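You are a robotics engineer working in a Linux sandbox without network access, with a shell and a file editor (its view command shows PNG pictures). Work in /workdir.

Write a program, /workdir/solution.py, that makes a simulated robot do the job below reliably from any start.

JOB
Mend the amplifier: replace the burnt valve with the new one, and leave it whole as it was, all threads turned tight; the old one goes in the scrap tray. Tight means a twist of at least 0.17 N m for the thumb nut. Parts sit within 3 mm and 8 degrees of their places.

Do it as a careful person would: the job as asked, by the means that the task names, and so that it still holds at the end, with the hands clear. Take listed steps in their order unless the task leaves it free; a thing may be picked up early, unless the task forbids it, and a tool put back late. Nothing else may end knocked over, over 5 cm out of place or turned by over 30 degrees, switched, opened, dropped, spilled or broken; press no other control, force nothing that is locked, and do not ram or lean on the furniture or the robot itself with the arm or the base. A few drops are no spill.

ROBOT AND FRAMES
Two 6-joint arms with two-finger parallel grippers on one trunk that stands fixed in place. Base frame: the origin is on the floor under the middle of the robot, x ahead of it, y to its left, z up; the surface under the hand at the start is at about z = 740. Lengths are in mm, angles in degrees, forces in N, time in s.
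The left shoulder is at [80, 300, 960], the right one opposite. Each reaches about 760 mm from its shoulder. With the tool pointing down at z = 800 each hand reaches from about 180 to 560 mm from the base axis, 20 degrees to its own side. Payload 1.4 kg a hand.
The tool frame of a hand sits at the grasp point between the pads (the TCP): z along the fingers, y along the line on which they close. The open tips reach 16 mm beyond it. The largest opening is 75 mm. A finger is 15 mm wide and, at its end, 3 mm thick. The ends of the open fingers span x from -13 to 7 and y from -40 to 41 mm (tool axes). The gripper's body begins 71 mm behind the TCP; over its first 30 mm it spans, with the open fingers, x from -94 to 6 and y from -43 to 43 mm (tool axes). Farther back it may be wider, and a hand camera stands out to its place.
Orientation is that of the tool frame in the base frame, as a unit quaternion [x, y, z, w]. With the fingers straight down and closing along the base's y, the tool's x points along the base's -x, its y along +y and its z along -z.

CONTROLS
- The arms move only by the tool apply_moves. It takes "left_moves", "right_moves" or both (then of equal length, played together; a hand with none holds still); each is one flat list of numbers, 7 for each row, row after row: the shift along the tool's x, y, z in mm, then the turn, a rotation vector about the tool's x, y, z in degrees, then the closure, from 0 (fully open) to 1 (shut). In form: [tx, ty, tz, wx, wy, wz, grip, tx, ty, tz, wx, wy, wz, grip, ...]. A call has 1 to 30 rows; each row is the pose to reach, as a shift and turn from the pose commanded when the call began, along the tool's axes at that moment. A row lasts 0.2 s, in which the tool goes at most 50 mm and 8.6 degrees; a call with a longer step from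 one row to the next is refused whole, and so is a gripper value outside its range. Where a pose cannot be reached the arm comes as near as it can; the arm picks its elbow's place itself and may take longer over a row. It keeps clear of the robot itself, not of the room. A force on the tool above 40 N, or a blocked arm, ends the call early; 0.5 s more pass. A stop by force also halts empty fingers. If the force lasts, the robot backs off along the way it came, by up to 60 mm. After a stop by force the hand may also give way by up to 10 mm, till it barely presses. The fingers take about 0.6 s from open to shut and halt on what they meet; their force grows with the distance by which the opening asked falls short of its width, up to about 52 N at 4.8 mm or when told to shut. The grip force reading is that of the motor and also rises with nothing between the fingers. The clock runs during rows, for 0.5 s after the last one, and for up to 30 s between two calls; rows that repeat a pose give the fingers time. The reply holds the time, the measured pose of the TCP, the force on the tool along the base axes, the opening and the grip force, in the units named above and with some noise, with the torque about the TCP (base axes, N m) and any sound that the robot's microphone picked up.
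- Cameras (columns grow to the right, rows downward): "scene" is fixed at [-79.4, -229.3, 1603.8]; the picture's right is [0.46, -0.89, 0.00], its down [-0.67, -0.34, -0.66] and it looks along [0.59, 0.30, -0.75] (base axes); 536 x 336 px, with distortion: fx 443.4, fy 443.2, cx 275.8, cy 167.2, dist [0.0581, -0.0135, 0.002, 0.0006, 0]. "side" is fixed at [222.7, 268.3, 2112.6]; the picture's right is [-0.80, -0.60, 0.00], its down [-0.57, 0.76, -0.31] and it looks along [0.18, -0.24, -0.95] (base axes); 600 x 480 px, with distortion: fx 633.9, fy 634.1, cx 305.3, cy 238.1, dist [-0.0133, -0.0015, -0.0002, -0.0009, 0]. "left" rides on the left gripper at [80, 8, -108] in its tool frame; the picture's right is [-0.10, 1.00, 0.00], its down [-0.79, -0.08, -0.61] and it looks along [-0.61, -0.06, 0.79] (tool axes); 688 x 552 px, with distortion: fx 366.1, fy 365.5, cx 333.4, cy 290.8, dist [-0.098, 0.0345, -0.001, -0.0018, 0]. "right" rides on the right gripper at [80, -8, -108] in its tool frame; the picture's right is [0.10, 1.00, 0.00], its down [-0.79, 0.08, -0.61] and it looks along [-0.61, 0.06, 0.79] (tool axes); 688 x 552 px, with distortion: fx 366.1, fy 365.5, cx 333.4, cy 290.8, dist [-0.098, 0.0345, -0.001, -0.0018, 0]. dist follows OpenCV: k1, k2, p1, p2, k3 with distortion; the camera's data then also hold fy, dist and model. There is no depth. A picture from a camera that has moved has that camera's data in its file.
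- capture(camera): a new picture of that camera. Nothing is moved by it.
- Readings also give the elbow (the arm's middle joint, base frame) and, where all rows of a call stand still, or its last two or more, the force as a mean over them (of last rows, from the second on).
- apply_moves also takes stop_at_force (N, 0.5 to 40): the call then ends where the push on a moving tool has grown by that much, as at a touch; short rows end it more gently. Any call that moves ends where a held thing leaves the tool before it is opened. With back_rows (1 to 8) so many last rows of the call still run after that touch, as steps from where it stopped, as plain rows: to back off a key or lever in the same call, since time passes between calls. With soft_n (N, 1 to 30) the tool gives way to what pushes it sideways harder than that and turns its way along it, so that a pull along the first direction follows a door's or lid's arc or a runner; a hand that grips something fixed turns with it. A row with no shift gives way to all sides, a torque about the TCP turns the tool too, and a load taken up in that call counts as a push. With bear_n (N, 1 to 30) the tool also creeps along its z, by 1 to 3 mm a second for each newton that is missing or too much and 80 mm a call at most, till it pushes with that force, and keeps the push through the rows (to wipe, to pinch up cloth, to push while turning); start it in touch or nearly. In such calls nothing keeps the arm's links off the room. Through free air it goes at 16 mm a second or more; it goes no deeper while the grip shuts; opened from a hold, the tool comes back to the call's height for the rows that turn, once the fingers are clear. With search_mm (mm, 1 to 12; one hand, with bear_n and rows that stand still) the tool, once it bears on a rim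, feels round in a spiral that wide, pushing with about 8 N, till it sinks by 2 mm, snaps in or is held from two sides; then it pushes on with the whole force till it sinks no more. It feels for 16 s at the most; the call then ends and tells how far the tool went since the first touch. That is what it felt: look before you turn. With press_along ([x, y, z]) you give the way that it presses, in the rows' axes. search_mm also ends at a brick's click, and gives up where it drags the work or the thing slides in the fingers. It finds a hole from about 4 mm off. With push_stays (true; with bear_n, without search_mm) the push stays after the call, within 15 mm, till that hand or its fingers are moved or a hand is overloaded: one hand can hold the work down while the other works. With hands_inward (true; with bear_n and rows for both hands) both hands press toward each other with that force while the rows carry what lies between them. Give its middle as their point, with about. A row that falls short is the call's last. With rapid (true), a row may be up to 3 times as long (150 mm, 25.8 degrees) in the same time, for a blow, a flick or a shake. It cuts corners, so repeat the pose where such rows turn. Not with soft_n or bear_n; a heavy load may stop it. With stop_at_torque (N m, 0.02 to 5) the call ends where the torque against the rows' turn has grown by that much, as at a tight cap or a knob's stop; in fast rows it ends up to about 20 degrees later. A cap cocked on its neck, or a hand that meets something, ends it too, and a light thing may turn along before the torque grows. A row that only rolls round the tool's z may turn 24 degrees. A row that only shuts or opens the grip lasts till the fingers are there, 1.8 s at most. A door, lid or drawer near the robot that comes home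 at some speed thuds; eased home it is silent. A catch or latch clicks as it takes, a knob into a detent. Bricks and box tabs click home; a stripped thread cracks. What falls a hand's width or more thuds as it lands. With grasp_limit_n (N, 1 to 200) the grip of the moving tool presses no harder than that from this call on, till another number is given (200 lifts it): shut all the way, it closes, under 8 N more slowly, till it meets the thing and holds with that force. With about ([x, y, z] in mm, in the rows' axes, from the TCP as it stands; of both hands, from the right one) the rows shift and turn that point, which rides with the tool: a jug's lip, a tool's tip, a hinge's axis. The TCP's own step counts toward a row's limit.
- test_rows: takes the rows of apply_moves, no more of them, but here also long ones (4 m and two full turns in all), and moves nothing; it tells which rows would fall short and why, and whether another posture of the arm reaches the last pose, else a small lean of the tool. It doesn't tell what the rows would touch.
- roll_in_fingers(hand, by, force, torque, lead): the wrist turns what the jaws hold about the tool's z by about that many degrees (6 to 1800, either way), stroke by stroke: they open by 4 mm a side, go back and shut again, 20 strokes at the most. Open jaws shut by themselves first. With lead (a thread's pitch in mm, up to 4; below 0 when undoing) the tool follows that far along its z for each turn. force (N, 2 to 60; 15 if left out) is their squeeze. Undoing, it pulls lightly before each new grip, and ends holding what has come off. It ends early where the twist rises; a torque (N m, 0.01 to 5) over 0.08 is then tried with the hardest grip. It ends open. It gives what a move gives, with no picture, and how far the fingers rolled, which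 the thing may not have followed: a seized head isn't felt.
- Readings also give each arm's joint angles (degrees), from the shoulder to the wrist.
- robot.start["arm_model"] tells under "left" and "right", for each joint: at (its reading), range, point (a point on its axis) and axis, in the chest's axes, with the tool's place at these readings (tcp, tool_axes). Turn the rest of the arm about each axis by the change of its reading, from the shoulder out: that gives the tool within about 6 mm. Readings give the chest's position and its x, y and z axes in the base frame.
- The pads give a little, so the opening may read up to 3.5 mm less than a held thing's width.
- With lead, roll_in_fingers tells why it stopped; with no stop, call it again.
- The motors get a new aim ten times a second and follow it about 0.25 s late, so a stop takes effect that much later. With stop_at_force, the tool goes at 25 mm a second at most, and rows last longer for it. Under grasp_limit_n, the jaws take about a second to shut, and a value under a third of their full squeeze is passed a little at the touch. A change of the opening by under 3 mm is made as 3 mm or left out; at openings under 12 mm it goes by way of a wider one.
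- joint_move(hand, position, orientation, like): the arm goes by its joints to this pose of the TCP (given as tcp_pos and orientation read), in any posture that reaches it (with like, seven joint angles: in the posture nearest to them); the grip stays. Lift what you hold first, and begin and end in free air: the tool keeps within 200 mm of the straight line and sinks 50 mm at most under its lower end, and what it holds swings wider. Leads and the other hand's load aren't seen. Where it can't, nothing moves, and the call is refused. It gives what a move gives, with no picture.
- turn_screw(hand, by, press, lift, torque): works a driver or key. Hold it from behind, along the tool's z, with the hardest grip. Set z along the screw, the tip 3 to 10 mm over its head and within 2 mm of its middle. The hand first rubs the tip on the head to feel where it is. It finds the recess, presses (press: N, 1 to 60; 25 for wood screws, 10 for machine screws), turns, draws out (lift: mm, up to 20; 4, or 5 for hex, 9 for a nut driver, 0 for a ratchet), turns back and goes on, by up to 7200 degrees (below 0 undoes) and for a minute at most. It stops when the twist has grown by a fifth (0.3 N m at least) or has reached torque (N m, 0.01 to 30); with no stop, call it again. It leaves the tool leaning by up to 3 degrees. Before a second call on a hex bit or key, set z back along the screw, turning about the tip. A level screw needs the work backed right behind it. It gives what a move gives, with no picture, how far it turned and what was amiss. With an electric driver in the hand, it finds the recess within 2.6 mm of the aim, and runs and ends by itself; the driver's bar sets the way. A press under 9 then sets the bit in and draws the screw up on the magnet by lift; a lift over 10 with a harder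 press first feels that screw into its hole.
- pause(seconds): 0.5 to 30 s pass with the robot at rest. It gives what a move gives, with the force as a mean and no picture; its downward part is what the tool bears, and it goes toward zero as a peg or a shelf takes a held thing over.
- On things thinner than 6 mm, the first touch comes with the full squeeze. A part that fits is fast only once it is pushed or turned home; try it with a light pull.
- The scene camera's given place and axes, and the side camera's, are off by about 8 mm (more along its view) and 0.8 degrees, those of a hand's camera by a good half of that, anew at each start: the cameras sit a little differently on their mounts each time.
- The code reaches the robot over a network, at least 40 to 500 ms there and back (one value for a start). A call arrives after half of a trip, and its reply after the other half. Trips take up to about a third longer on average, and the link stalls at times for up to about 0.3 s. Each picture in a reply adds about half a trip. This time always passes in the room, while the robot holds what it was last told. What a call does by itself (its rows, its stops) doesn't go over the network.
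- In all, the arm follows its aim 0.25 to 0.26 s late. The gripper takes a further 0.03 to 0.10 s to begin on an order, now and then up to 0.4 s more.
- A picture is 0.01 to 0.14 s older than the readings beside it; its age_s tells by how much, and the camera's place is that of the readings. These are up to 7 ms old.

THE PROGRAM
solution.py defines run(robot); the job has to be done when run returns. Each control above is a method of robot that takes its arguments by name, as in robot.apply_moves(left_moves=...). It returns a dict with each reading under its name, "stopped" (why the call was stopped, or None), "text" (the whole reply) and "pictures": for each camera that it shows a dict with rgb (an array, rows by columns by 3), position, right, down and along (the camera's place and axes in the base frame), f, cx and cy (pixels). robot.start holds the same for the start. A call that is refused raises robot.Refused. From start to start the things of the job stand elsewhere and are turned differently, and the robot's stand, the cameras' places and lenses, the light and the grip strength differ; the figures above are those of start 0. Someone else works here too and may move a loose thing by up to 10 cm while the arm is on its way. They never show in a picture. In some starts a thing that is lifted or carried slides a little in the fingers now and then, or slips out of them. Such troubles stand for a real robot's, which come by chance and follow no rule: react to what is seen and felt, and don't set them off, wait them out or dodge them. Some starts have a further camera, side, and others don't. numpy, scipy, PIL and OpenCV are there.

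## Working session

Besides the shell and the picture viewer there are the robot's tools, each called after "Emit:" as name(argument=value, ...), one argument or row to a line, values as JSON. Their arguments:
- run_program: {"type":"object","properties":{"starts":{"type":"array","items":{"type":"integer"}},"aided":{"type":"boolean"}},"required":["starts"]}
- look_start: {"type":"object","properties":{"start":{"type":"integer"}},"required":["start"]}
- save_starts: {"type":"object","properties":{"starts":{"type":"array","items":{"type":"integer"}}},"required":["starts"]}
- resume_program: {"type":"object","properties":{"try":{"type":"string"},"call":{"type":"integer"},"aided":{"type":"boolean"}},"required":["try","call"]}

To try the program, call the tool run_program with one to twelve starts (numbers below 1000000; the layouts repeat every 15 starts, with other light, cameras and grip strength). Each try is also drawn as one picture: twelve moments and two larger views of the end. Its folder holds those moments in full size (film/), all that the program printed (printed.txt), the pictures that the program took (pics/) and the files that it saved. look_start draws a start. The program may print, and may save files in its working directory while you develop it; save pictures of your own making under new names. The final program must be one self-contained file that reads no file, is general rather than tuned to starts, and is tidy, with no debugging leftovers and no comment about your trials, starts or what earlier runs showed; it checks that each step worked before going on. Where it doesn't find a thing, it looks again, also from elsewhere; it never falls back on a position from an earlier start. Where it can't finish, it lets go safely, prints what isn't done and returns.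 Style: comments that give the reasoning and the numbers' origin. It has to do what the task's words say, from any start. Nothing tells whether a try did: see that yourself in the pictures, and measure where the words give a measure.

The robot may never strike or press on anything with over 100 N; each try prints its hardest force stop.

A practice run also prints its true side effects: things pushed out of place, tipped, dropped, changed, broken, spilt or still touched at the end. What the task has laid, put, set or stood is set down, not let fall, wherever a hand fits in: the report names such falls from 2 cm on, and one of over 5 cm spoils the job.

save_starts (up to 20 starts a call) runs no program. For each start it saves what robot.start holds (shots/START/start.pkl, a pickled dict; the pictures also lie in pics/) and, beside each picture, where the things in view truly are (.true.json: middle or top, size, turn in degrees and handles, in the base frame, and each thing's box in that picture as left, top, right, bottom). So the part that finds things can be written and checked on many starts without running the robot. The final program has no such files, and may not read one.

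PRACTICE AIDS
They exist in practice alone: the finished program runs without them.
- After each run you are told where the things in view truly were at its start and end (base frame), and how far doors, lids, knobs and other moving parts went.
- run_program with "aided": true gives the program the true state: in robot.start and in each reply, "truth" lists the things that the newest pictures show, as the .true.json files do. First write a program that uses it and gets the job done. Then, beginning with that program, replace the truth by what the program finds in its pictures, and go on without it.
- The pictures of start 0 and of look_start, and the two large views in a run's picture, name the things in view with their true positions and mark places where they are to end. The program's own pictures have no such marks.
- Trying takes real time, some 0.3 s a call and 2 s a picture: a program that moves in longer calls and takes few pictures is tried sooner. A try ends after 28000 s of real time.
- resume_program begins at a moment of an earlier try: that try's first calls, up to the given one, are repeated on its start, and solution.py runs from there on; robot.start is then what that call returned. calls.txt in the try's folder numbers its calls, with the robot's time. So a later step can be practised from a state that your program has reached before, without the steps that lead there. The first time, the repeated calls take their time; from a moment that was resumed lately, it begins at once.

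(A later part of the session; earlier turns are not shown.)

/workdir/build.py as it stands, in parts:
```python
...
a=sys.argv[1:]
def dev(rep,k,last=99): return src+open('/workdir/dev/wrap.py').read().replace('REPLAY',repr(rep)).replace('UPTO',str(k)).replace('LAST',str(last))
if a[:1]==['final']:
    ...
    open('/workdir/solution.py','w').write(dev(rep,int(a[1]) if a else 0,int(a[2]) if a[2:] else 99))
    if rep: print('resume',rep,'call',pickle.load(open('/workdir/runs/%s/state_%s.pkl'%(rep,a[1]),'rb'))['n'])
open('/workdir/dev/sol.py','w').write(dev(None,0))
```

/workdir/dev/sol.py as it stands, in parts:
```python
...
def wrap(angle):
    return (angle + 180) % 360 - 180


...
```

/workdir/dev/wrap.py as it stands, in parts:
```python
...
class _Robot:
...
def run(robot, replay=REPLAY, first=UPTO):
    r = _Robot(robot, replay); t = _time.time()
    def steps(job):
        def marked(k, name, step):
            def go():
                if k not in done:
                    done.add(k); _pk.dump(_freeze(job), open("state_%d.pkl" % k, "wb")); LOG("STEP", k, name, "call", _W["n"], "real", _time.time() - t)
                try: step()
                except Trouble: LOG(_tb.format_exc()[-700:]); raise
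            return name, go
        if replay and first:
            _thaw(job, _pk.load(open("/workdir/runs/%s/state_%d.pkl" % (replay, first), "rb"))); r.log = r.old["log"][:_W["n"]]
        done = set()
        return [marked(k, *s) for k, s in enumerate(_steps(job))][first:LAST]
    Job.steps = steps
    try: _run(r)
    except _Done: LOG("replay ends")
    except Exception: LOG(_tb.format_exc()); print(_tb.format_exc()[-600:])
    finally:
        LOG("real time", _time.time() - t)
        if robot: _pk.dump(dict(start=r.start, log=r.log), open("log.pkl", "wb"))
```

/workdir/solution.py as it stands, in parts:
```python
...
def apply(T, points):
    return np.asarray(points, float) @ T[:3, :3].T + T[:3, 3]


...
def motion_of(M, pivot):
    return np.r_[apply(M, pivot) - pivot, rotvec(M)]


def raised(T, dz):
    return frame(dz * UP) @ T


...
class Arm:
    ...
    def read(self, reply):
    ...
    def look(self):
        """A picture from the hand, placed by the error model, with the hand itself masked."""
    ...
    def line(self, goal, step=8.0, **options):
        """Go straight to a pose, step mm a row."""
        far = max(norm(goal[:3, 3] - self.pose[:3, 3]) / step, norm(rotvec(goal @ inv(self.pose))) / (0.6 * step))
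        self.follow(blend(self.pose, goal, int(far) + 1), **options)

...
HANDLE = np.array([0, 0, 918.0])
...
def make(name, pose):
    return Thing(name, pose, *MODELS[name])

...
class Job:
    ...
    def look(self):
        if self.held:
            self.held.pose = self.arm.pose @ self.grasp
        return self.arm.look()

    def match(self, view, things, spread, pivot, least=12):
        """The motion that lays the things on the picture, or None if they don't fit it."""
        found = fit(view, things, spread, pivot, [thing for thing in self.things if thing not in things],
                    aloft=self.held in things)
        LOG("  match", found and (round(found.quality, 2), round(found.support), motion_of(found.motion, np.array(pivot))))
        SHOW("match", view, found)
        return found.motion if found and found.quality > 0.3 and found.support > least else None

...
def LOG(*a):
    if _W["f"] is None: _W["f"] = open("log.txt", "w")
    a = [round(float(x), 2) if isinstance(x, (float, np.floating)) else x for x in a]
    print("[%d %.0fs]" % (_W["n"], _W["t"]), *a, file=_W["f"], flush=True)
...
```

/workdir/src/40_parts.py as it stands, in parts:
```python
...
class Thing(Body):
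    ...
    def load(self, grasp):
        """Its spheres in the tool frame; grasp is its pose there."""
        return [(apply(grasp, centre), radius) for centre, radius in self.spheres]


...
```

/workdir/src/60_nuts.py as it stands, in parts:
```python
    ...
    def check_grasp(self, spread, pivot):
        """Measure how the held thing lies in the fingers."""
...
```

```bash
cd /workdir && cat src/30_arm.py
```

```text
# ---------------------------------------------------------------- the arm

# Spheres round the moving parts: (frame of the chain, centre, radius).  The fingers' spheres are
# given for the shut finger on the +y side; sizes are those of the task's text and of the hand's pictures.
FINGER_SPHERES = [((0.5, 1.5, 10), 6.5), ((-5, 3, -2), 10), ((-12, 5, -20), 16), ((-8, 10, -46), 15),
                  ((-36, 8, -44), 18), ((-66, 8, -60), 16), ((-88, 8, -66), 11)]
ARM_SPHERES = ([(6, (x, y, -80), 17) for x in (-78, -56, -32, -8) for y in (-30, 0, 30)]
               + [(6, (-44, 0, z), 32) for z in (-105, -135, -166)]
               + [(6, (85, 0, -115), 21), (6, (50, 0, -113), 12), (6, (15, 0, -110), 12)]
               + [(3, (74, 0, 55), 42), (3, (0, 0, 0), 45), (3, (30, 0, 45), 38), (2, (0, 0, 0), 55)]
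               + [(2, (x, 0, 60), 38) for x in (60, 120, 185)])
# What the hand's camera sees of a finger and of the rail behind it, as corners in the tool frame.
FINGER_CORNERS = [(6, 0, 16), (6, 2.5, 16), (-5, 0, 16), (-5, 2.5, 16), (-50, 0, -40), (-90, 0, -61),
                  (-90, 24, -61), (4, 24, -61), (4, 0, -61), (4, 18, -38), (4, 0, -75), (4, 24, -75)]
FINGER_TIP = np.array([6.0, 1.8, 16.0])
FULL_OPENING = 75.0


def box_distance(points, pose, box):
    """Signed distance of points from a box."""
    p, spans = apply(inv(pose), points), np.reshape(box, (3, 2))
    d = np.maximum(spans[:, 0] - p, p - spans[:, 1])
    return norm(np.maximum(d, 0), axis=-1) + np.minimum(d.max(-1), 0)


class Arm:
    """One arm.  Its readings are off by offsets of the joints, of its foot and of the hand, which
    are learnt from pictures; all poses that go in and out of this class are true ones."""

    # Deviations of these offsets (six joints, foot, hand shift, hand turn) before any picture: the
    # task names 2 to 6 degrees for the hand, nearly all from the wrist.  The foot's yaw and level
    # place can't be told from the work's place, so they stay zero.
    UNKNOWN = np.array([0.01, 1, 1, 3, 3, 3, 0.01, 0.01, 6, 8, 8, 8, 0.5, 0.5, 0.5])
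    # Play of the gears: a joint trails its motor by this much.
    BACKLASH = np.array([0.24, 0.08, 0.03, 0.03, 0.08, 0.1])
    # N m for a radian between aim and joint; they agree with the sag under the cage's weight.
    STIFFNESS = np.array([80, 80, 80, 10, 10, 10.0])
    # Stick and slip make a joint's smallest moves this uncertain.
    JERK = np.array([0.1, 0.2, 0.25, 0.1, 0.08, 0.06])

    def __init__(self, robot, hand):
        self.robot, self.hand = robot, hand
        self.errors = np.zeros(15)
        self.trail = np.zeros(6)
        self.read(robot.start)
        self.aim, self.sent = self.q.copy(), None    # sent: the aim with the effort, if it is known
        self.effort = np.zeros(3), np.zeros(3)       # force that the tool is to exert, and where in it
        self.closure = 0.0
        self.load = []    # spheres (centre, radius) of what is held, in the tool frame
        self.given_mount = inv(self.reading) @ View(robot.start["pictures"][hand]).pose
        self.mount = self.given_mount.copy()    # the camera as seen from the real fingers
        # Friction stops each joint this far short of its aim, going down and going up.
        self.dead = np.array([[0.5, 1.2, 0.85, 0.9, 0.75, 0.75]] * 2)

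    # -- readings and the error model

    def read(self, reply):
        side, key = SIDE[self.hand], self.hand + "_"
        j = reply[key + "joint angles"]
        joints = np.array([-side * j[0], j[1], j[3] - 90, j[4], side * (j[5] - 90), -side * j[6]])
        self.reading = frame(reply[key + "tcp_pos"], Rotation.from_quat(reply[key + "orientation"]).as_matrix())
        # The joints are rounded to 0.1 degree, which is up to a millimetre at the tool; its place is
        # read to 0.1 mm.  Least squares gets the best of both.
        model = forward(self.hand, joints)
        weight = 0.03 / np.array([0.1, 0.1, 0.1, 0.05, 0.05, 0.05])
        A = tool_slopes(self.hand, joints) * weight[:, None]
        q = joints + np.linalg.solve(A.T @ A + np.eye(6), A.T @ (weight * motion_of(self.reading @ inv(model), model[:3, 3])))
        if hasattr(self, "q"):
            self.trail = np.clip(self.trail - (q - self.q), -self.BACKLASH, self.BACKLASH)
        self.q, self.reply = q, reply
        self.opening = reply[key + "opening"]

    def camera_pose(self, q, errors):
        return (frame(errors[6:9]) @ forward(self.hand, q + errors[:6])
                @ frame(errors[9:12], rot(*errors[12:])) @ self.given_mount)

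    def hand_offset(self):
        return frame(self.errors[9:12], rot(*self.errors[12:])) @ self.given_mount @ inv(self.mount)

    def pose_at(self, q):
        return self.camera_pose(q, self.errors) @ inv(self.mount)

    @property
    def joints(self):
        return self.q + self.trail

    @property
    def pose(self):
        return self.pose_at(self.joints)

    def joints_for(self, poses):
        flange = frame(-self.errors[6:9]) @ np.asarray(poses) @ inv(self.hand_offset())
        return inverse(self.hand, flange) - self.errors[:6]

    def look(self):
        """A picture from the hand, placed by the error model, with the hand itself masked."""
        view = View(self.robot.capture(camera=self.hand)["pictures"][self.hand])
        view.pose = self.camera_pose(self.joints, self.errors)
        pose = self.pose
        for side in (1, -1):
            corners = (np.array(FINGER_CORNERS) + (0, self.opening / 2 + self.closure * 1.5, 0)) * (1, side, 1)
            cv2.fillConvexPoly(view.hidden, cv2.convexHull(np.int32(view.project(apply(pose, corners)))), 1)
        rail = view.project(apply(pose, [(-70, -45, -64), (-70, 45, -64), (0, -45, -62), (0, 45, -62)]))
        view.hidden[int(rail[2:, 1].min()) - 8:] = 1
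        margin = 7 if (self.mount != self.given_mount).any() else 45
        view.hidden = cv2.dilate(view.hidden, np.ones((margin, margin), np.uint8))
        return view

    # -- clearance

    def spheres(self, q, opening=None, load=None):
        """Centres (poses x spheres x 3) and radii of the fingers, the arm and the load."""
        half = (self.opening if opening is None else opening) / 2
        parts = [(6, (x, side * (y + half), z), r) for (x, y, z), r in FINGER_SPHERES for side in (1, -1)]
        parts += ARM_SPHERES + [(6, c, r) for c, r in (self.load if load is None else load)]
        frames = frame(self.errors[6:9]) @ chain(self.hand, np.atleast_2d(q) + self.errors[:6])
        frames[:, 6] = frames[:, 6] @ self.hand_offset()
        index, centres, radii = (np.array(part) for part in zip(*parts))
        return np.einsum("nsij,sj->nsi", frames[:, index, :3], np.c_[centres, np.ones(len(index))]), radii

    def clearance(self, q, obstacles, opening=None, load=None, tips=0.0):
        """Least gap to the obstacles (pose, box) and the table for each set of joint angles.
        tips is added to the gaps of the finger tips, which have to come nearer than the rest."""
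        q = np.atleast_2d(q)
        gaps, reached = np.full(len(q), -99.0), slack(q) > 1
        if reached.any():
            centres, radii = self.spheres(q[reached], opening, load)
            radii[:4] -= tips
            near = [box_distance(centres, pose, box) for pose, box in obstacles] + [centres[..., 2] - TABLE]
            gaps[reached] = (np.min(near, 0) - radii).min(1)
        return gaps

    def merit(self, poses, obstacles, opening, load=()):
        """How good poses are to work in: 0 at 8 mm from obstacles or 3 degrees from a joint's limit,
        1 with room to spare.  The result has the shape in which the poses are arranged."""
        q = self.joints_for(poses).reshape(-1, 6)
        gap = self.clearance(q, obstacles, opening, list(load), tips=9)
        return np.minimum(np.minimum((gap - 8) / 12, (slack(q) - 3) / 10), 1).reshape(np.shape(poses)[:-2])

    def route(self, goal, obstacles, gap):
        """Joint waypoints to the goal: straight if that is clear, else by the shortest of many detours."""
        start = np.clip(self.q, LOW + 1.5, HIGH - 1.5)
        ends = self.clearance(np.array([start, goal]), obstacles)

        def clear(a, b, first, last):
            # Near its ends a way need not be clearer than these ends are.
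            count = int(np.abs(b - a).max() / 2.5) + 2
            s = np.linspace(0, 1, count)
            need = np.minimum.reduce([gap + 0 * s, first - 2 + 1.2 * s * count, last - 2 + 1.2 * (1 - s) * count])
            return (self.clearance(a + s[:, None] * (b - a), obstacles) >= need).all()

        if clear(start, goal, *ends):
            return [goal]
        rng = np.random.default_rng(0)
        weight = np.array([1.5, 1.5, 1.2, 0.7, 0.6, 0.4])
        vias = (start + rng.random((1500, 1)) * (goal - start)
                + rng.normal(size=(1500, 6)) / weight * rng.uniform(4, 30, (1500, 1)))
        vias = vias[self.clearance(vias, obstacles) > gap + 5]
        vias = vias[np.argsort(norm((vias - start) * weight, axis=1) + norm((vias - goal) * weight, axis=1))]
        outward, inward = [], []
        for via in vias[:150].tolist() + vias[150::4].tolist():
            via = np.array(via)
            out, back = clear(start, via, ends[0], 99), clear(via, goal, 99, ends[1])
            if out and back:
                return [via, goal]
            outward += [via] * int(out)
            inward += [via] * int(back)
        for a in outward[:25]:
            for b in inward[:25]:
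                if clear(a, b, 99, 99):
                    return [a, b, goal]
        raise Trouble("no clear way for the arm")

    # -- moving

    def with_effort(self, aim):
        """The joints are springs: set off from the aim by this much, they exert the effort."""
        force, point = self.effort
        torques = np.degrees(tool_slopes(self.hand, aim, point)[:3]).T @ force / 1000
        return np.clip(aim + np.degrees(torques / self.STIFFNESS), LOW + 0.6, HIGH - 0.6)

    def send(self, aims, **options):
        """Play joint aims, one a row.  Steps that are too long for a row are split."""
        if self.sent is None:
            self.renew_aim()
        poses, last = [], self.sent
        for aim in map(self.with_effort, aims):
            count = 1
            while True:
                part = forward(self.hand, np.linspace(last, aim, count + 1))
                steps = inv(part[:-1]) @ part[1:]
                if norm(steps[:, :3, 3], axis=1).max() < 40 and norm(rotvec(steps), axis=1).max() < 8.3:
                    break
                count += 1
            poses += list(part[1:])
            last = aim
        origin = forward(self.hand, self.sent)
        for first in range(0, len(poses), 30):
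            steps = inv(origin) @ np.array(poses[first:first + 30])
            rows = np.c_[steps[:, :3, 3], rotvec(steps), np.full(len(steps), self.closure)]
            self.read(self.robot.apply_moves(**{self.hand + "_moves": rows.ravel().tolist()}, **options))
            origin = poses[first:first + 30][-1]
            if self.reply["stopped"] or "out of reach" in self.reply["text"]:
                self.aim, self.sent = self.q.copy(), None
                raise Trouble("the arm stopped: %s" % (self.reply["stopped"] or "out of reach"))
        self.aim, self.sent = aims[-1], last

    def renew_aim(self):
        """Rows count from the last aim, which is unknown at the start and after a stop: set it anew."""
        here = forward(self.hand, self.q)
        self.sent = self.q.copy()
        self.read(self.robot.joint_move(hand=self.hand, position=here[:3, 3].tolist(),
                                        orientation=Rotation.from_matrix(here[:3, :3]).as_quat().tolist(),
                                        like=self.reply[self.hand + "_joint angles"]))

    @property
    def middle(self):
        """The aim, counted from the joints, that just bears the arm's weight."""
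        return (self.dead[1] - self.dead[0]) / 2

    def lead(self, way):
        """How far the aim has to run ahead of joints that move the given way (-1 to 1 each)."""
        return way * np.where(way > 0, self.dead[1], self.dead[0])

    def run_joints(self, path, learn=True, **options):
        """Follow joint angles, with the aim ahead by the friction."""
        path = np.asarray(path)
        if not (slack(path) > -1).all():
            raise Trouble("a pose is out of reach")
        steps = np.diff(np.vstack([self.joints, path]), axis=0)
        way, trail, aims = np.zeros(6), self.trail, []
        for q, step in zip(path, steps):
            way = np.clip(way + step / 0.12, -1, 1)
            trail = np.clip(trail - step, -self.BACKLASH, self.BACKLASH)
            aims.append(q - trail + self.lead(way))
        before = self.q
        self.send(aims + aims[-1:] * 2, **options)
        if learn:
            for j in np.flatnonzero((np.abs(way) == 1) & (way * (self.q - before) > 0.5)):
                short = np.clip(way[j] * (self.aim[j] - self.q[j]), 0, 2.2)
                self.dead[int(way[j] > 0), j] += 0.25 * (short - self.dead[int(way[j] > 0), j])

    def travel(self, goal, obstacles, gap=15):
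        """Go to a pose through free air."""
        goal = self.joints_for(goal)
        if slack(goal) < 0:
            raise Trouble("a pose is out of reach")
        for q in self.route(goal, obstacles, gap):
            # The last bit is taken slowly, so that the joints don't coast past it.
            near = q - (q - self.joints) * min(0.5, 1.5 / max(np.abs(q - self.joints).max(), 1e-6))
            self.run_joints([near, q])

    def follow(self, poses, **options):
        self.run_joints(self.joints_for(poses), **options)

    def line(self, goal, step=8.0, **options):
        """Go straight to a pose, step mm a row."""
        far = max(norm(goal[:3, 3] - self.pose[:3, 3]) / step, norm(rotvec(goal @ inv(self.pose))) / (0.6 * step))
        self.follow(blend(self.pose, goal, int(far) + 1), **options)

    def approach(self, goal, point=(0, 0, 0), **tolerances):
        """Go straight to a pose near other things.  On a long way the joints may run some
        millimetres past their aim, so the last 6 mm are a move of their own."""
        way = goal[:3, 3] - self.pose[:3, 3]
        if norm(way) > 9:
            self.line(frame(-6 * unit(way)) @ goal)
        self.line(goal, step=2)
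        return self.settle(goal, point, **tolerances)

    def settle(self, goal, point=(0, 0, 0), level=0.4, height=1.6, turn=1.0, tries=8):
        """Nudge the tool onto a pose, till the given point of it is within the tolerances."""
        weight = 1 / np.array([level, level, height, turn, turn, turn])
        boost = np.zeros((2, 6))
        for attempt in range(tries + 1):
            miss = weight * motion_of(goal @ inv(self.pose), apply(self.pose, point))
            if attempt == tries or max(norm(miss[:2]), abs(miss[2]), norm(miss[3:])) < 1:
                break
            # Each joint that moves adds its own jerk, so take the set that is likely to end nearest.
            J = tool_slopes(self.hand, self.q, point) * weight[:, None]
            plans = []
            for bits in range(1, 64):
                A = J * (bits >> np.arange(6) & 1)
                step = np.linalg.solve(A.T @ A + np.diag(0.1 * (A * A).sum(0) + 1e-6), A.T @ miss)
                plans.append((norm(miss - A @ step) ** 2 + norm(A * self.JERK) ** 2, step))
            step = min(plans, key=lambda plan: plan[0])[1]
            way, before = np.sign(step.round(4)), self.q
            step = step + np.abs(way) * (self.trail + way * self.BACKLASH)
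            # A steady aim makes a joint stick and then jump.  A push of two rows moves it by about
            # 0.6 of what the push has beyond the friction, and can be as small as needed.
            side = (way > 0).astype(int), np.arange(6)
            push = np.where(way, step / 0.6 + self.lead(way) + way * boost[side], self.middle)
            self.send([before + push] * 2 + [before + step + self.middle] * 2)
            boost[side] += 0.8 * np.clip(way * (before + step - self.q), -0.3, 0.3)
        LOG("  settle", attempt, miss / weight)
        return attempt < tries

    def relax(self):
        """Take the aim back to where the joints are, so that they push on nothing."""
        self.send([self.q + self.middle])

    def open_to(self, opening):
        self.closure = float(np.clip(1 - opening / FULL_OPENING, 0, 1))
        self.send([self.aim])

    def grip(self, force):
        """Shut with a limited force; returns the opening."""
        self.closure = 1.0
        self.send([self.q + self.middle] * 2, grasp_limit_n=force)
        return self.opening
```

```bash
cd /workdir && cat src/40_parts.py src/50_job.py
```

```text
# ---------------------------------------------------------------- the parts
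# The amplifier's frame: origin on the floor under the middle socket, x to the right as one faces the
# knobs, y to the back.  All sizes were measured in hand-camera pictures.

DECK = 796.0
STUD_X = 101.0
STUD_TOP = 905.0
CHASSIS = [("red", (-130, 130, -38, 102, 748, 794)), ("cream", (-122.5, 122.5, -38.5, -38, 751.5, 791)),
           ("dark", (-111, -33.3, 58, 86, DECK, 857.5)), ("dark", (40.3, 104, 58, 86, DECK, 845.5)),
           ("steel", (4, 72, 14.8, DECK, 846)),
           (None, (-102, -42, 46, 98, DECK, 850)), (None, (48, 96, 46, 98, DECK, 840)),
           (None, (0, 20, -53, -38, 765, 785)), (None, (48, 68, -53, -38, 765, 785))]
STUDS = [("steel", (s * STUD_X, 0, 3, DECK, STUD_TOP)) for s in (1, -1)]
# Flat tops of the transformers, where the nuts wait.
NUT_RESTS = [(-95, 72, 857.5), (-49, 72, 857.5), (55, 72, 845.5), (90, 72, 845.5)]
# The cage's frame is the amplifier's when it is in place.  There its slots are black; elsewhere the
# table shows through them.
CAGE_TOP = 890.0
HANDLE = np.array([0, 0, 918.0])
CAGE = [("dark", (-113, 113, -31, 31, DECK, CAGE_TOP)), (None, (-45, 45, -5.5, 5.5, CAGE_TOP, 924))]
SLOTS = [(s * x - 1.8, s * x + 1.8, -19, 19, CAGE_TOP, CAGE_TOP + 0.1)
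         for s in (-1, 1) for x in (4, 12, 20, 28, 52, 60, 68, 76, 84)]
# A nut's frame is at the foot of its hub.
NUT = [("brass", (0, 0, 11.85, 5.5, 13.7)), ("bore", (0, 0, 3.25, 13.7, 13.8))]
NUT_HEAD = np.array([0, 0, 10.5])

# Solids, the spheres that stand for them while they are carried, spacing of edge points, weight.
MODELS = {
    "chassis": (CHASSIS + STUDS, [], 3.0, 0),
    "cage": (CAGE + [("slot", slot) for slot in SLOTS],
             [((x, y, z), 14) for x in np.linspace(-103, 103, 8) for y in (-20, 20) for z in (808, 843, 880)], 3.0, 2.85),
    "lifted cage": (CAGE + [("hole", slot) for slot in SLOTS],
             [((x, y, z), 14) for x in np.linspace(-103, 103, 8) for y in (-20, 20) for z in (808, 843, 880)], 3.0, 2.85),
    "nut": (NUT, [((0, 0, 9), 12)], 1.5, 0.3),
}


class Thing(Body):
    """A body that the arm has to keep clear of."""

    def __init__(self, name, pose, solids, spheres=(), step=3.0, weight=0.0):
        super().__init__(solids, pose, step)
        self.name, self.spheres, self.weight = name, spheres, weight

    def boxes(self):
        sizes = [s if len(s) == 6 else (s[0] - s[2], s[0] + s[2], s[1] - s[2], s[1] + s[2], s[3], s[4])
                 for _, s in self.solids]
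        return [(self.pose, s) for s in sizes if s[5] - s[4] > 1]

    def load(self, grasp):
        """Its spheres in the tool frame; grasp is its pose there."""
        return [(apply(grasp, centre), radius) for centre, radius in self.spheres]


def make(name, pose):
    return Thing(name, pose, *MODELS[name])

# ---------------------------------------------------------------- finding the amplifier

def find_amplifier(view, slop):
    """Pose and quality of the best fit of the closed amplifier anywhere in a picture.
    slop: how far (mm, degrees) the camera may be off."""
    # Its chassis is the only large dark red thing: try places round all such pixels, in all turns.
    f = view.features
    red = (f[..., 1] - 0.9 * f[..., 2] > 0.35) & (view.hidden == 0)
    red = cv2.morphologyEx(red.astype(np.uint8), cv2.MORPH_OPEN, np.ones((2, 2), np.uint8))
    if red.sum() < 10:
        return None, 0.0
    spots = view.at_height(np.argwhere(red)[:, ::-1], DECK - 10)[:, :2]
    cell, low = 7.0, np.array([100.0, -800.0])
    grid = np.histogram2d(*spots.T, bins=[low[0] + cell * np.arange(115), low[1] + cell * np.arange(230)])[0]
    grid = (grid > 0).astype(np.float32)
    tried = []
    for yaw in np.arange(0, 360, 6.0):
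        # The share of red cells under the chassis picks the places that are worth scoring.
        corners = apply(placed(0, 0, yaw), [(-135, -43, 0), (135, -43, 0), (135, 107, 0), (-135, 107, 0)])
        kernel = cv2.fillConvexPoly(np.zeros((57, 57), np.float32), np.int32(corners[:, 1::-1] / cell + 28.5), 1)
        cover = cv2.filter2D(grid, -1, kernel, borderType=cv2.BORDER_CONSTANT)
        cells = np.argwhere(cover > max(0.4 * cover.max(), 5))
        for block in np.unique(cells // 30, axis=0):
            places = low + cell * (cells[(cells // 30 == block).all(1)] + 0.5)
            middle = places.mean(0)
            outline = Outline(view, closed_amplifier(placed(*middle, yaw), coarse=True), border=100)
            if len(outline.points) > 20:
                pixels = view.project(outline.points + np.c_[places - middle, 0 * places[:, 0]][:, None])
                score = view.edge_score(pixels, outline.gradients(), 2) / np.sqrt(len(outline.points))
                tried.append((score.max(), *places[score.argmax()], yaw))
    best = None, 0.0
    for _, x, y, yaw in sorted(tried, reverse=True)[:8]:
        spread = [slop[0], slop[0], slop[0], slop[1], slop[1], 3]
        found = fit(view, closed_amplifier(placed(x, y, yaw), coarse=True, step=5), spread, (x, y, 830))
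        if found and found.quality > best[1] and found.support > 25:
            best = found.motion @ placed(x, y, yaw), found.quality
    if best[0] is None:
        return best
    return placed(*apply(best[0], (0, 0, 830))[:2], bearing(best[0][:2, 0])), best[1]


def closed_amplifier(pose, coarse=False, step=10.0):
    if coarse:
        nuts = [("brass", (s * STUD_X, 0, 11.85, CAGE_TOP + 5.5, CAGE_TOP + 13.7)) for s in (1, -1)]
        return [Body(CHASSIS + CAGE + nuts, pose, step)]
    return [Body(CHASSIS, pose), make("cage", pose)] + [Body(NUT[:1], pose @ frame((s * STUD_X, 0, CAGE_TOP))) for s in (1, -1)]


def finger_tips(arm, views):
    """The camera's place relative to the open fingers, or None.  In the mean of many pictures the
    background blurs to an even tone, and the two dark tips stand out."""
    grey = np.mean([view.rgb.mean(2) for view in views], 0).astype(np.float32)
    view = views[0]
    tips = [(FINGER_TIP + (0, FULL_OPENING / 2, 0)) * (1, side, 1) for side in (-1, 1)]
    pixels = []
    for u, v in view.project(apply(view.pose @ inv(arm.given_mount), tips)).astype(int):
        patch = cv2.resize(grey[v - 45:v + 55, u - 50:u + 50], None, fx=4, fy=4, interpolation=cv2.INTER_CUBIC)
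        level = (np.percentile(patch[-40:], 10) + np.median(patch[:80])) / 2
        for _ in range(3):
            count, labels = cv2.connectedComponents((patch < level).astype(np.uint8))
            if count < 2:
                return None
            rows, columns = np.nonzero(labels == 1 + np.bincount(labels[-1], minlength=count)[1:].argmax())
            top = rows.min()
            middle = columns[rows < top + 12].mean()
            if not (24 < top < 370 and 12 < middle < 388):
                return None
            c = int(middle)
            level = (np.median(patch[top - 20:top - 8, c - 12:c + 12]) + np.median(patch[top + 14:top + 28, c - 4:c + 4])) / 2
        pixels.append((u - 50 + (middle + 0.5) / 4 - 0.5, v - 45 + top / 4 - 0.5))
    rays = view.rays(pixels) @ view.pose[:3, :3] @ arm.given_mount[:3, :3].T
    a, b = rays * np.linalg.lstsq(np.c_[-rays[0], rays[1]], tips[1] - tips[0], rcond=None)[0][:, None]
    mount = frame((tips[0] + tips[1] - a - b) / 2, arm.given_mount[:3, :3])
    LOG("tips", np.array(pixels).ravel(), b - a, mount[:3, 3] - arm.given_mount[:3, 3], mount[:3, 3] - (frame(arm.errors[9:12], rot(*arm.errors[12:])) @ arm.given_mount)[:3, 3])
    if norm(b - a - tips[1] + tips[0]) < 1.6 and norm(mount[:3, 3] - arm.given_mount[:3, 3]) < 30:
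        return mount
    return None


class Job:
    def __init__(self, robot):
        self.robot = robot
        self.arms = {hand: Arm(robot, hand) for hand in SIDE}
        self.arm = None
        self.amp = None
        self.things = []
        self.held, self.grasp = None, None    # the thing in the hand and its pose in the tool frame

    # -- the room

    def obstacles(self, *but):
        idle = next(arm for arm in self.arms.values() if arm is not self.arm)
        centres, radii = idle.spheres(idle.q)
        low, high = (centres[0] - radii[:, None]).min(0), (centres[0] + radii[:, None]).max(0)
        boxes = [(np.eye(4), np.c_[low, high].ravel()), (np.eye(4), (-150, 140, -450, 450, 0, 900)),
                 (np.eye(4), (-120, 40, -60, 60, 0, 1800)),
                 (self.amp, (-400, 700, 200, 600, TABLE, 1020)), (self.amp, (-900, -400, -900, 600, 0, 2000))]
        if not self.things:
            boxes.append((self.amp, (-130, 130, -53, 102, TABLE, 915)))
        return boxes + [box for thing in self.things if thing not in (self.held, *but) for box in thing.boxes()]

    def outward(self, place):
        return bearing(place[:2] - shoulder(self.arm.hand)[:2])

    def look(self):
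        if self.held:
            self.held.pose = self.arm.pose @ self.grasp
        return self.arm.look()

    def match(self, view, things, spread, pivot, least=12):
        """The motion that lays the things on the picture, or None if they don't fit it."""
        found = fit(view, things, spread, pivot, [thing for thing in self.things if thing not in things],
                    aloft=self.held in things)
        LOG("  match", found and (round(found.quality, 2), round(found.support), motion_of(found.motion, np.array(pivot))))
        SHOW("match", view, found)
        return found.motion if found and found.quality > 0.3 and found.support > least else None

    def take(self, thing):
        self.held, self.grasp = thing, inv(self.arm.pose) @ thing.pose
        self.arm.load = thing.load(self.grasp)
        self.arm.effort = thing.weight * UP, np.mean([centre for centre, _ in self.arm.load], 0)

    def press(self, force):
        """From the next move on, push the held thing down instead of bearing its weight."""
        self.arm.effort = -force * UP, self.arm.effort[1]

    def let_go(self, opening):
        self.held.pose = self.arm.pose @ self.grasp
        self.press(0)
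        self.arm.relax()
        self.arm.open_to(opening)
        self.held, self.arm.load = None, []

    def rise(self, height):
        self.arm.line(raised(self.arm.pose, height), learn=False)

    # -- getting to know the place

    def find_work(self):
        for arm in self.arms.values():
            arm.sent = arm.q    # unknown, but near enough for a move that is a plain shift
            arm.line(raised(arm.pose, 985 - arm.pose[2, 3]), step=25, learn=False)
            arm.sent = None
        found = []
        for camera in ("scene", "side"):
            if camera in self.robot.start["pictures"]:
                found.append(find_amplifier(View(self.robot.capture(camera=camera)["pictures"][camera]), (8, 0.8)))
        self.amp, quality = max(found, key=lambda f: f[1])
        LOG("amp", self.amp[:2, 3], bearing(self.amp[:2, 0]), [f[1] for f in found])
        self.arm = min(self.arms.values(), key=lambda arm: norm(shoulder(arm.hand)[:2] - self.amp[:2, 3]))

    def calibrate(self):
        """Learn the arm's errors and the amplifier's place together, from pictures in varied postures."""
        arm, rough = self.arm, self.amp
        deviation = np.r_[arm.UNKNOWN, 15, 15, 3]
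        # What no offset explains (flex and play) is about half a millimetre and 0.13 degrees.
        scatter = np.diag(np.array([0.5, 0.5, 0.6, 0.13, 0.13, 0.15]) ** 2)
        pivot = np.array([0, 0, 860.0])

        def seen_amp(q, x):
            return inv(arm.camera_pose(q, x[:15])) @ rough @ placed(*x[15:])

        def slopes(q, x):
            back = inv(seen_amp(q, x))
            return np.transpose([motion_of(back @ seen_amp(q, x + d), pivot) for d in 0.01 * np.eye(18)]) / 0.01

        x, covariance, sightings, views = np.zeros(18), np.diag(deviation ** 2), [], []
        rng = np.random.default_rng(0)
        for number in range(16):
            if len(sightings) >= 9 and (mount := finger_tips(arm, views)) is not None:
                arm.mount = mount
                self.chassis = make("chassis", self.amp)
                self.cage = make("cage", self.amp)
                self.nuts = [make("nut", self.amp @ frame((side * STUD_X, 0, CAGE_TOP))) for side in (1, -1)]
                self.things = [self.chassis, self.cage, *self.nuts]
                return
            # Of some postures that show the amplifier above the fingers, take the one that tells most.
            poses = []
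            for _ in range(500):
                out = bearing(self.amp[:2, 3] - shoulder(arm.hand)[:2])
                R = attitude(out + rng.uniform(-95, 95), rng.uniform(-5, 45), rng.uniform(-30, 30)) @ arm.mount[:3, :3]
                ray = R @ (rng.uniform(-0.15, 0.15), rng.uniform(-0.45, -0.3), 1)
                eye = apply(self.amp, (rng.uniform(-40, 40), 15, 850)) - rng.uniform(190, 260) * ray
                poses.append(frame(eye, R) @ inv(arm.mount))
            qs, gap = arm.joints_for(poses), 30 if sightings else 55
            good = np.flatnonzero((arm.clearance(qs, self.obstacles()) > gap) & (slack(qs) > 5)
                                  & ((poses @ arm.mount)[:, 2, 3] > 960))[:25]
            gains = [np.linalg.slogdet((J := slopes(qs[i], x)) @ covariance @ J.T + scatter)[1]
                     - 0.002 * np.abs(qs[i] - arm.q).max() for i in good]
            arm.travel(poses[good[np.argmax(gains)]], self.obstacles(), gap - 5)
            view, q = arm.look(), arm.joints
            views.append(view)
            # Fit in the amplifier's frame, where the pose's uncertainty is known.
            view.pose = inv(seen_amp(q, x))
            J = slopes(q, x)
            spread = np.linalg.cholesky(J @ covariance @ J.T + 4 * scatter)
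            found = fit(view, closed_amplifier(np.eye(4)), spread, pivot)
            LOG("cal", q.round(), found and (round(found.quality, 2), round(found.support), found.z))
            SHOW("cal", view, found)
            if not found or found.quality < 0.3 or found.support < 60:
                continue
            sightings.append((q, seen_amp(q, x) @ found.motion, inv(inv(found.information + 1e-3 * np.eye(6)) + scatter)))
            for _ in range(3):
                H, g = np.diag(deviation ** -2.0), -x / deviation ** 2
                for q, seen, weight in sightings:
                    J, miss = slopes(q, x), motion_of(inv(seen_amp(q, x)) @ seen, pivot)
                    weight = weight / (1 + miss @ weight @ miss / 30) if len(sightings) > 3 else weight
                    H, g = H + J.T @ weight @ J, g + J.T @ weight @ miss
                covariance = inv(H)
                x = x + covariance @ g
            arm.errors, self.amp = x[:15], rough @ placed(*x[15:])
            LOG("   x", x, np.array([motion_of(inv(seen_amp(q, x)) @ seen, pivot) for q, seen, _ in sightings]).std(0))
        raise Trouble("could not measure the arm against the amplifier")
```

```bash
cd /workdir && cat src/60_nuts.py src/90_run.py
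```

```text
    # -- the nuts
    # The far nut is out of reach with the fingers straight down, so they are pitched forward and the
    # hand swings about the stud in strokes.

    NUT_POINT = np.array([-0.5, 0, 10])    # between the tips, which then stay 2.5 mm above the cage
    NUT_PITCH = 20
    NUT_OPENING = 36
    NUT_FORCE = 25

    def nut_hold(self, head, yaw):
        return tool_at(head, attitude(self.outward(head) + yaw, self.NUT_PITCH), self.NUT_POINT)

    def swing(self, head):
        """Half the widest stroke that the joints allow."""
        for half in range(90, 20, -5):
            poses = [self.nut_hold(head + dz * UP, yaw) for yaw in np.linspace(-half, half, 9) for dz in (0, 35)]
            if slack(self.arm.joints_for(poses)).min() > 4:
                return half
        raise Trouble("a nut is out of reach")

    def sweep(self, head, start, end, lift):
        """Poses of a stroke; lift gives the height over the head for each share of it."""
        shares = np.linspace(0, 1, int(abs(end - start) / 7.5) + 2)[1:]
        return [self.nut_hold(head + lift(s) * UP, start + s * (end - start)) for s in shares]

    def unscrew(self, nut):
        arm = self.arm
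        head = apply(nut.pose, NUT_HEAD)
        half = self.swing(head)
        arm.travel(self.nut_hold(head + 35 * UP, -half), self.obstacles())
        arm.open_to(self.NUT_OPENING)
        shift = self.match(self.look(), [self.cage, nut], [1.2, 1.2, 1.2, 0.2, 0.2, 0.2], head)
        head = head if shift is None else apply(shift, head)
        arm.approach(self.nut_hold(head, -half), self.NUT_POINT, level=1.5, turn=3)
        # The thread has a pitch of 1 mm and lets go after a little over six turns.
        for _ in range(9 * 180 // half):
            if abs(arm.grip(self.NUT_FORCE) - 23) > 2.5:
                raise Trouble("the fingers missed a nut")
            # Each stroke ends with a pull of 9 mm: on its thread the nut lets the hand follow by 3.
            low = apply(arm.pose, self.NUT_POINT)[2]
            head[2], nominal = low, head[2]
            pull = [self.nut_hold(head + dz * UP, half) for dz in (3, 6, 9)]
            arm.follow(self.sweep(head, -half, half, lambda s: 0) + pull, learn=False)
            head[2] = nominal + half / 180
            LOG("stroke", apply(arm.pose, self.NUT_POINT) - head, arm.opening)
            if apply(arm.pose, self.NUT_POINT)[2] > low + 5:
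                nut.pose = frame(apply(arm.pose, self.NUT_POINT) - NUT_HEAD)
                self.take(nut)
                self.rise(20)
                return
            arm.open_to(self.NUT_OPENING)
            arm.follow(self.sweep(head, half, -half, lambda s: min(4, 20 * (1 - s))))
            arm.settle(self.nut_hold(head, -half), self.NUT_POINT, level=2, height=3, turn=3, tries=3)
        raise Trouble("a nut doesn't come off")

    def check_grasp(self, spread, pivot):
        """Measure how the held thing lies in the fingers."""
        thing = self.held
        view = self.look()
        shift = self.match(view, [thing], spread, apply(thing.pose, pivot))
        if shift is None:
            raise Trouble("the thing is not in the fingers as it should be")
        thing.pose = shift @ thing.pose
        self.take(thing)
        return view

    def park_nut(self, nut):
        arm = self.arm
        self.check_grasp([1.5, 1.5, 1.5, 2, 2, 0], NUT_HEAD)
        places = [p for p in apply(self.amp, NUT_RESTS)
                  if all(norm(p - other.pose[:3, 3]) > 40 for other in self.nuts if other is not nut)]
        poses = np.array([[placed(*p[:2], yaw, p[2] + dz) @ inv(self.grasp) for dz in (0, 30)]
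                          for p in places for yaw in range(0, 360, 10)])
        merit = arm.merit(poses, self.obstacles(), self.NUT_OPENING).min(1)
        best = np.nanargmax(merit - norm(arm.joints_for(poses[:, 0]) - arm.q, axis=1) / 2000)
        LOG("park", merit[best], apply(inv(self.amp), poses[best, 0, :3, 3]))
        down, above = poses[best]
        arm.travel(above, self.obstacles())
        arm.approach(raised(down, 5), self.NUT_POINT, level=0.8)
        arm.line(raised(down, -3), step=1.5, learn=False)
        LOG("set down", motion_of(arm.pose @ inv(down), down[:3, 3]))
        self.let_go(self.NUT_OPENING)
        self.rise(30)
        shift = self.match(self.look(), [nut], [2, 2, 1, 0, 0, 0], apply(nut.pose, NUT_HEAD))
        LOG([(t["centre"], t["yaw"], t["tilt"]) for t in TRUTH("nut")])

    # -- the cage

    def lift_cage(self):
        arm, cage = self.arm, self.cage
        yaw = bearing(cage.pose[:2, 0])
        rng = np.random.default_rng(0)
        tilts = np.c_[rng.choice([0, 180], 400), rng.uniform(-10, 50, 400), rng.uniform(-35, 35, 400)]
        holds = np.array([tool_at(HANDLE, attitude(*tilt), (-2, 0, 6)) for tilt in tilts])
        merit = np.array([arm.merit(raised(cage.pose, dz) @ holds, self.obstacles(cage), 30) for dz in (0, 60, 125)]).min(0)
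        merit -= norm(tilts[:, 1:] * (1, 1.5), axis=1) / 150
        spots = [placed(*apply(self.amp, (x, y, 0))[:2], a, TABLE - DECK) for x in range(-150, 200, 25) for y in range(-250, -100, 20) for a in yaw + np.arange(-60, 61, 15)]
        for i in np.argsort(-merit)[:10]:
            hold = holds[i]
            load = cage.load(inv(hold))
            good = arm.merit(np.array([[raised(s, dz) @ hold for dz in (25, 100, 180)] for s in spots]), self.obstacles(cage), 30, load).min(1)
            room = np.array([min(box_distance(apply(s, [c for c, _ in cage.spheres]), *b).min() for b in self.obstacles(cage)) for s in spots])
            score = good + np.minimum(room, 90) / 60
            LOG("cage", tilts[i], merit[i], good.max(), score.max())
            if good[score.argmax()] > 0:
                break
        spot = spots[score.argmax()]
        LOG("spot", apply(inv(self.amp), spot[:3, 3]), wrap(bearing(spot[:2, 0]) - yaw))
        arm.travel(cage.pose @ hold @ frame((0, 0, -45)), self.obstacles())
        arm.open_to(34)
        shift = self.match(self.look(), [cage], [1.5, 1.5, 1.2, 0.2, 0.2, 0.6], apply(cage.pose, HANDLE))
        cage.pose = shift @ cage.pose
        arm.approach(cage.pose @ hold, level=0.8)
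        LOG("grip", arm.grip(50))
        self.take(cage)
        home = arm.pose
        cage.__dict__.update(make("lifted cage", cage.pose).__dict__)
        for dz in (10, 30, 70, 125):
            arm.line(raised(home, dz), step=5, learn=False)
            LOG("lift", motion_of(arm.pose @ inv(home), home[:3, 3]), arm.opening, arm.reply[arm.hand + "_contact_force"])
            self.check_grasp([1.5, 1.5, 1.5, 2, 2, 1], HANDLE)
            LOG([(t["centre"], t["yaw"], t["tilt"]) for t in TRUTH("cage")])
        down = spot @ inv(self.grasp)
        arm.line(raised(down, arm.pose[2, 3] - down[2, 3]), step=15, learn=False)
        arm.line(raised(down, 25), step=15, learn=False)
        self.check_grasp([1.5, 1.5, 1.5, 2, 2, 1], HANDLE)
        down = spot @ inv(self.grasp)
        arm.line(raised(down, 4), step=4, learn=False)
        self.press(1)
        arm.line(down, step=1.5, learn=False)
        LOG("set down", motion_of(arm.pose @ inv(down), down[:3, 3]))
        self.let_go(34)
        arm.line(arm.pose @ frame((0, 0, -45)), learn=False)
        self.match(self.look(), [cage], [3, 3, 1.5, 0.5, 0.5, 2], apply(cage.pose, HANDLE))
        LOG([(t["centre"], t["yaw"], t["tilt"]) for t in TRUTH("cage")])

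    def fake(self):
        self.arm.look()
        for t in {0: [(414, -79, 50), (660, -9, 80)], 1: [(363, 336, 50), (587, 348, 80)]}[int(self.arm.hand == "left")]:
            self.things.append(Thing("x", np.eye(4), [(None, (t[0], t[1], t[2], TABLE, 772))]))
        self.things.append(Thing("x", self.amp, [(None, (-175, -30, 35, TABLE, 772))]))

    def view_from(self, target, distance, count, seed=0):
        arm, rng = self.arm, np.random.default_rng(seed)
        poses = []
        for _ in range(3000):
            R = attitude(self.outward(target) + rng.uniform(-115, 115), rng.uniform(-30, 45), rng.uniform(-35, 35)) @ arm.mount[:3, :3]
            poses.append(frame(target - distance * unit(R @ (0, -0.42, 1)), R) @ inv(arm.mount))
        poses = np.array(poses)
        poses = poses[arm.merit(poses, self.obstacles(), 75) >= 1]
        poses = poses[arm.clearance(arm.joints_for(poses), self.obstacles(), 75) > 25]
        eyes = (poses @ arm.mount)[:, :3, 3]
        taken = [int(eyes[:, 2].argmax())]
        while len(taken) < count:
            taken.append(int(np.min(norm(eyes[:, None] - eyes[taken], axis=2), 1).argmax()))
        for i in sorted(taken, key=lambda i: arm.joints_for(poses[i])[5]):
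            arm.travel(poses[i], self.obstacles())
            view = arm.look()
            _pk.dump(view.pose, open("pose_%d.pkl" % _W["n"], "wb"))
            LOG("picture", apply(inv(self.amp), view.eye))

    def explore(self):
        self.arm.open_to(75)
        self.view_from(apply(self.amp, (0, 0, 825)), 190, 6)
        self.view_from(apply(self.amp, (-175, -30, 760)), 190, 4)
        self.view_from(np.array([(414, -79, 755), (363, 336, 755)][self.arm.hand == "left"], float), 180, 5)
        self.view_from(np.array([(660, -9, 755), (587, 348, 755)][self.arm.hand == "left"], float), 240, 3)

    def steps(self):
        return [("find", self.find_work), ("calibrate", self.calibrate), ("fake", self.fake)] + [
            ("nut", lambda k=k, f=f: f(self.nuts[k])) for k in (0, 1) for f in (self.unscrew, self.park_nut)] + [
            ("cage", self.lift_cage), ("explore", self.explore), ("end", lambda: None)]


def run(robot):
    job = Job(robot)
    for name, step in job.steps():
        step()
```

```bash
cd /workdir && python3 - <<'E'
import re
p='src/60_nuts.py'
s=open(p).read()
s=s.replace('''        cage.__dict__.update(make("lifted cage", cage.pose).__dict__)
        for dz in (10, 30, 70, 125):
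            arm.line(raised(home, dz), step=5, learn=False)
            LOG("lift", motion_of(arm.pose @ inv(home), home[:3, 3]), arm.opening, arm.reply[arm.hand + "_contact_force"])
            self.check_grasp([1.5, 1.5, 1.5, 2, 2, 1], HANDLE)
''','''        def both():
            view = self.look()
            for name in ("cage", "lifted cage"):
                cage.__dict__.update(make(name, cage.pose).__dict__)
                self.match(view, [cage], [1.5, 1.5, 1.5, 2, 2, 1], apply(cage.pose, HANDLE))
        for dz in (10, 30, 70, 125):
            arm.line(raised(home, dz), step=5, learn=False)
            LOG("lift", motion_of(arm.pose @ inv(home), home[:3, 3]), arm.opening, arm.reply[arm.hand + "_contact_force"])
            both()
''')
s=s.replace('''        self.check_grasp([1.5, 1.5, 1.5, 2, 2, 1], HANDLE)
        down = spot''','''        both()
        down = spot''')
s=s.replace('''        self.match(self.look(), [cage], [3, 3, 1.5, 0.5, 0.5, 2], apply(cage.pose, HANDLE))
''','''        both()
''')
open(p,'w').write(s)
E
python3 build.py 013_start0 7; cp solution.py /tmp/s0.py; python3 build.py 013_start3 7; cp solution.py /tmp/s3.py; cp /tmp/s0.py solution.py; grep -n "def run" solution.py
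```

```text
resume 013_start0 call 186
resume 013_start3 call 195
684:    def run_joints(self, path, learn=True, **options):
1221:def run(robot):
1294:def run(robot, replay='013_start0', first=7):
```

```bash
cd /workdir && ls runs && python3 - <<'E'
p='/workdir/dev/wrap.py'
s=open(p).read()
s=s.replace('''    r = _Robot(robot, replay); t = _time.time()
''','''    if replay and "," in replay: replay = next(x for x in replay.split(",") if x.split("_")[1] == _os.path.basename(_os.getcwd()).split("_")[1])
    r = _Robot(robot, replay); t = _time.time()
''')
open(p,'w').write(s)
p='/workdir/build.py'
s=open(p).read()
s=s.replace('''    if rep: print('resume',rep,'call',pickle.load(open('/workdir/runs/%s/state_%s.pkl'%(rep,a[1]),'rb'))['n'])''','''    for r in rep.split(',') if rep else []: print('resume',r,'call',pickle.load(open('/workdir/runs/%s/state_%s.pkl'%(r,a[1]),'rb'))['n'])''')
open(p,'w').write(s)
E
python3 build.py 013_start0,013_start3 7
```

```text
002_start0
003_start0
004_start0
004_start2
004_start3
005_start0
006_start0
006_start3
007_start0
008_start0
009_start0
010_start2
010_start3
011_start3
012_start0
012_start3
013_start0
013_start3
resume 013_start0 call 186
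resume 013_start3 call 195
```

Emit:
resume_program(
  try="013_start0",
  call=186,
  aided=true,
)

```text
start 0: the program ran to its end; ended at 612 s after 67 calls; force stops 0; side effects: none; picture: runs/014_start0/film.png
truly, at the start (base frame, mm): valve cage middle [425.0, -170.0, 860.0], turned -135.0 degrees; preamp valve middle [467.0, -128.0, 821.0], turned -135.0 degrees; new valve middle [414.0, -79.0, 755.0], turned 144.0 degrees; rectifier valve middle [383.0, -213.0, 826.0], turned -135.0 degrees; thumb nut middle [496.0, -99.0, 897.0], turned -135.0 degrees; thumb nut middle [354.0, -242.0, 897.0], turned -135.0 degrees; burnt valve middle [425.0, -170.0, 831.0], turned -135.0 degrees; amp scrap top [660.0, -9.0, 744.0], turned 168.0 degrees; amplifier chassis middle [448.0, -193.0, 822.0], turned -135.0 degrees; amplifier tone knob middle [352.0, -180.0, 775.0], turned to -135.0 degrees (shut -135.0, open 135.0); red bar magnet middle [319.0, -401.0, 752.0], turned -135.0 degrees; blue bar magnet middle [349.0, -431.0, 752.0], turned -135.0 degrees; brass base plate middle [270.0, -352.0, 760.0], turned -135.0 degrees; amplifier volume knob middle [386.0, -146.0, 775.0], turned to -135.0 degrees (shut -135.0, open 135.0); bass pickup cover middle [395.0, -482.0, 750.0], turned -135.0 degrees; cream bobbin middle [163.0, -441.0, 746.0], turned -135.0 degrees
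truly, at the end (base frame, mm): valve cage middle [262.0, -10.0, 804.0], turned -90.0 degrees; preamp valve middle [467.0, -128.0, 821.0], turned -135.0 degrees; new valve middle [414.0, -79.0, 755.0], turned 144.0 degrees; rectifier valve middle [383.0, -213.0, 826.0], turned -135.0 degrees; thumb nut middle [544.0, -155.0, 865.0], turned 176.0 degrees; thumb nut middle [414.0, -284.0, 853.0], turned -91.0 degrees; burnt valve middle [425.0, -170.0, 831.0], turned -135.0 degrees; amp scrap top [660.0, -9.0, 744.0], turned 168.0 degrees; scrap tray middle [660.0, -9.0, 753.0], turned 168.0 degrees; amplifier chassis middle [448.0, -193.0, 822.0], turned -135.0 degrees; amplifier volume knob middle [386.0, -146.0, 775.0], turned to -135.0 degrees (shut -135.0, open 135.0); amplifier tone knob middle [352.0, -180.0, 775.0], turned to -135.0 degrees (shut -135.0, open 135.0); leaflet middle [709.0, -285.0, 873.0], turned -124.0 degrees
truly, parts that move: amplifier tone knob turns from -135 (shut) to 135 (open) degrees: -135 at the start, -135 to -135 on the way, -135 at the end; amplifier volume knob turns from -135 (shut) to 135 (open) degrees: -135 at the start, -135 to -135 on the way, -135 at the end
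```

Emit:
resume_program(
  try="013_start3",
  call=195,
  aided=true,
)

```text
start 3: the program ran to its end; ended at 681 s after 69 calls; force stops 0; side effects: none; picture: runs/015_start3/film.png
truly, at the start (base frame, mm): valve cage middle [471.0, 130.0, 860.0], turned -90.0 degrees; preamp valve middle [471.0, 190.0, 821.0], turned -90.0 degrees; new valve middle [363.0, 336.0, 755.0], turned -65.0 degrees; rectifier valve middle [471.0, 70.0, 826.0], turned -90.0 degrees; thumb nut middle [471.0, 231.0, 897.0], turned -90.0 degrees; thumb nut middle [471.0, 29.0, 897.0], turned -90.0 degrees; burnt valve middle [471.0, 130.0, 831.0], turned -90.0 degrees; amp scrap top [587.0, 348.0, 744.0], turned -104.0 degrees; black bobbin middle [477.0, -364.0, 746.0], turned -90.0 degrees; cream bobbin middle [477.0, -246.0, 746.0], turned -90.0 degrees; amplifier volume knob middle [426.0, 120.0, 775.0], turned to -135.0 degrees (shut -135.0, open 135.0); amplifier chassis middle [503.0, 130.0, 822.0], turned -90.0 degrees; scrap tray middle [587.0, 348.0, 753.0], turned -104.0 degrees; brass base plate middle [490.0, -108.0, 760.0], turned -90.0 degrees; amplifier tone knob middle [426.0, 72.0, 775.0], turned to -135.0 degrees (shut -135.0, open 135.0); red bar magnet middle [559.0, -108.0, 752.0], turned -90.0 degrees
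truly, at the end (base frame, mm): valve cage middle [260.0, 106.0, 804.0], turned -90.0 degrees; preamp valve middle [471.0, 190.0, 821.0], turned -90.0 degrees; new valve middle [363.0, 336.0, 755.0], turned -65.0 degrees; rectifier valve middle [471.0, 70.0, 826.0], turned -90.0 degrees; thumb nut middle [543.0, 179.0, 865.0], turned 10.0 degrees; thumb nut middle [546.0, 76.0, 853.0], turned -71.0 degrees; burnt valve middle [471.0, 130.0, 831.0], turned -90.0 degrees; amp scrap top [587.0, 348.0, 744.0], turned -104.0 degrees; scrap tray middle [587.0, 348.0, 753.0], turned -104.0 degrees; amplifier chassis middle [503.0, 130.0, 822.0], turned -90.0 degrees; cream bobbin middle [477.0, -246.0, 746.0], turned -90.0 degrees; black bobbin middle [477.0, -364.0, 746.0], turned -90.0 degrees; amplifier volume knob middle [426.0, 120.0, 775.0], turned to -135.0 degrees (shut -135.0, open 135.0); brass base plate middle [490.0, -108.0, 760.0], turned -90.0 degrees; amplifier tone knob middle [426.0, 72.0, 775.0], turned to -135.0 degrees (shut -135.0, open 135.0); leaflet middle [829.0, 280.0, 873.0], turned -101.0 degrees
truly, parts that move: amplifier volume knob turns from -135 (shut) to 135 (open) degrees: -135 at the start, -135 to -135 on the way, -135 at the end; amplifier tone knob turns from -135 (shut) to 135 (open) degrees: -135 at the start, -135 to -135 on the way, -135 at the end
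```

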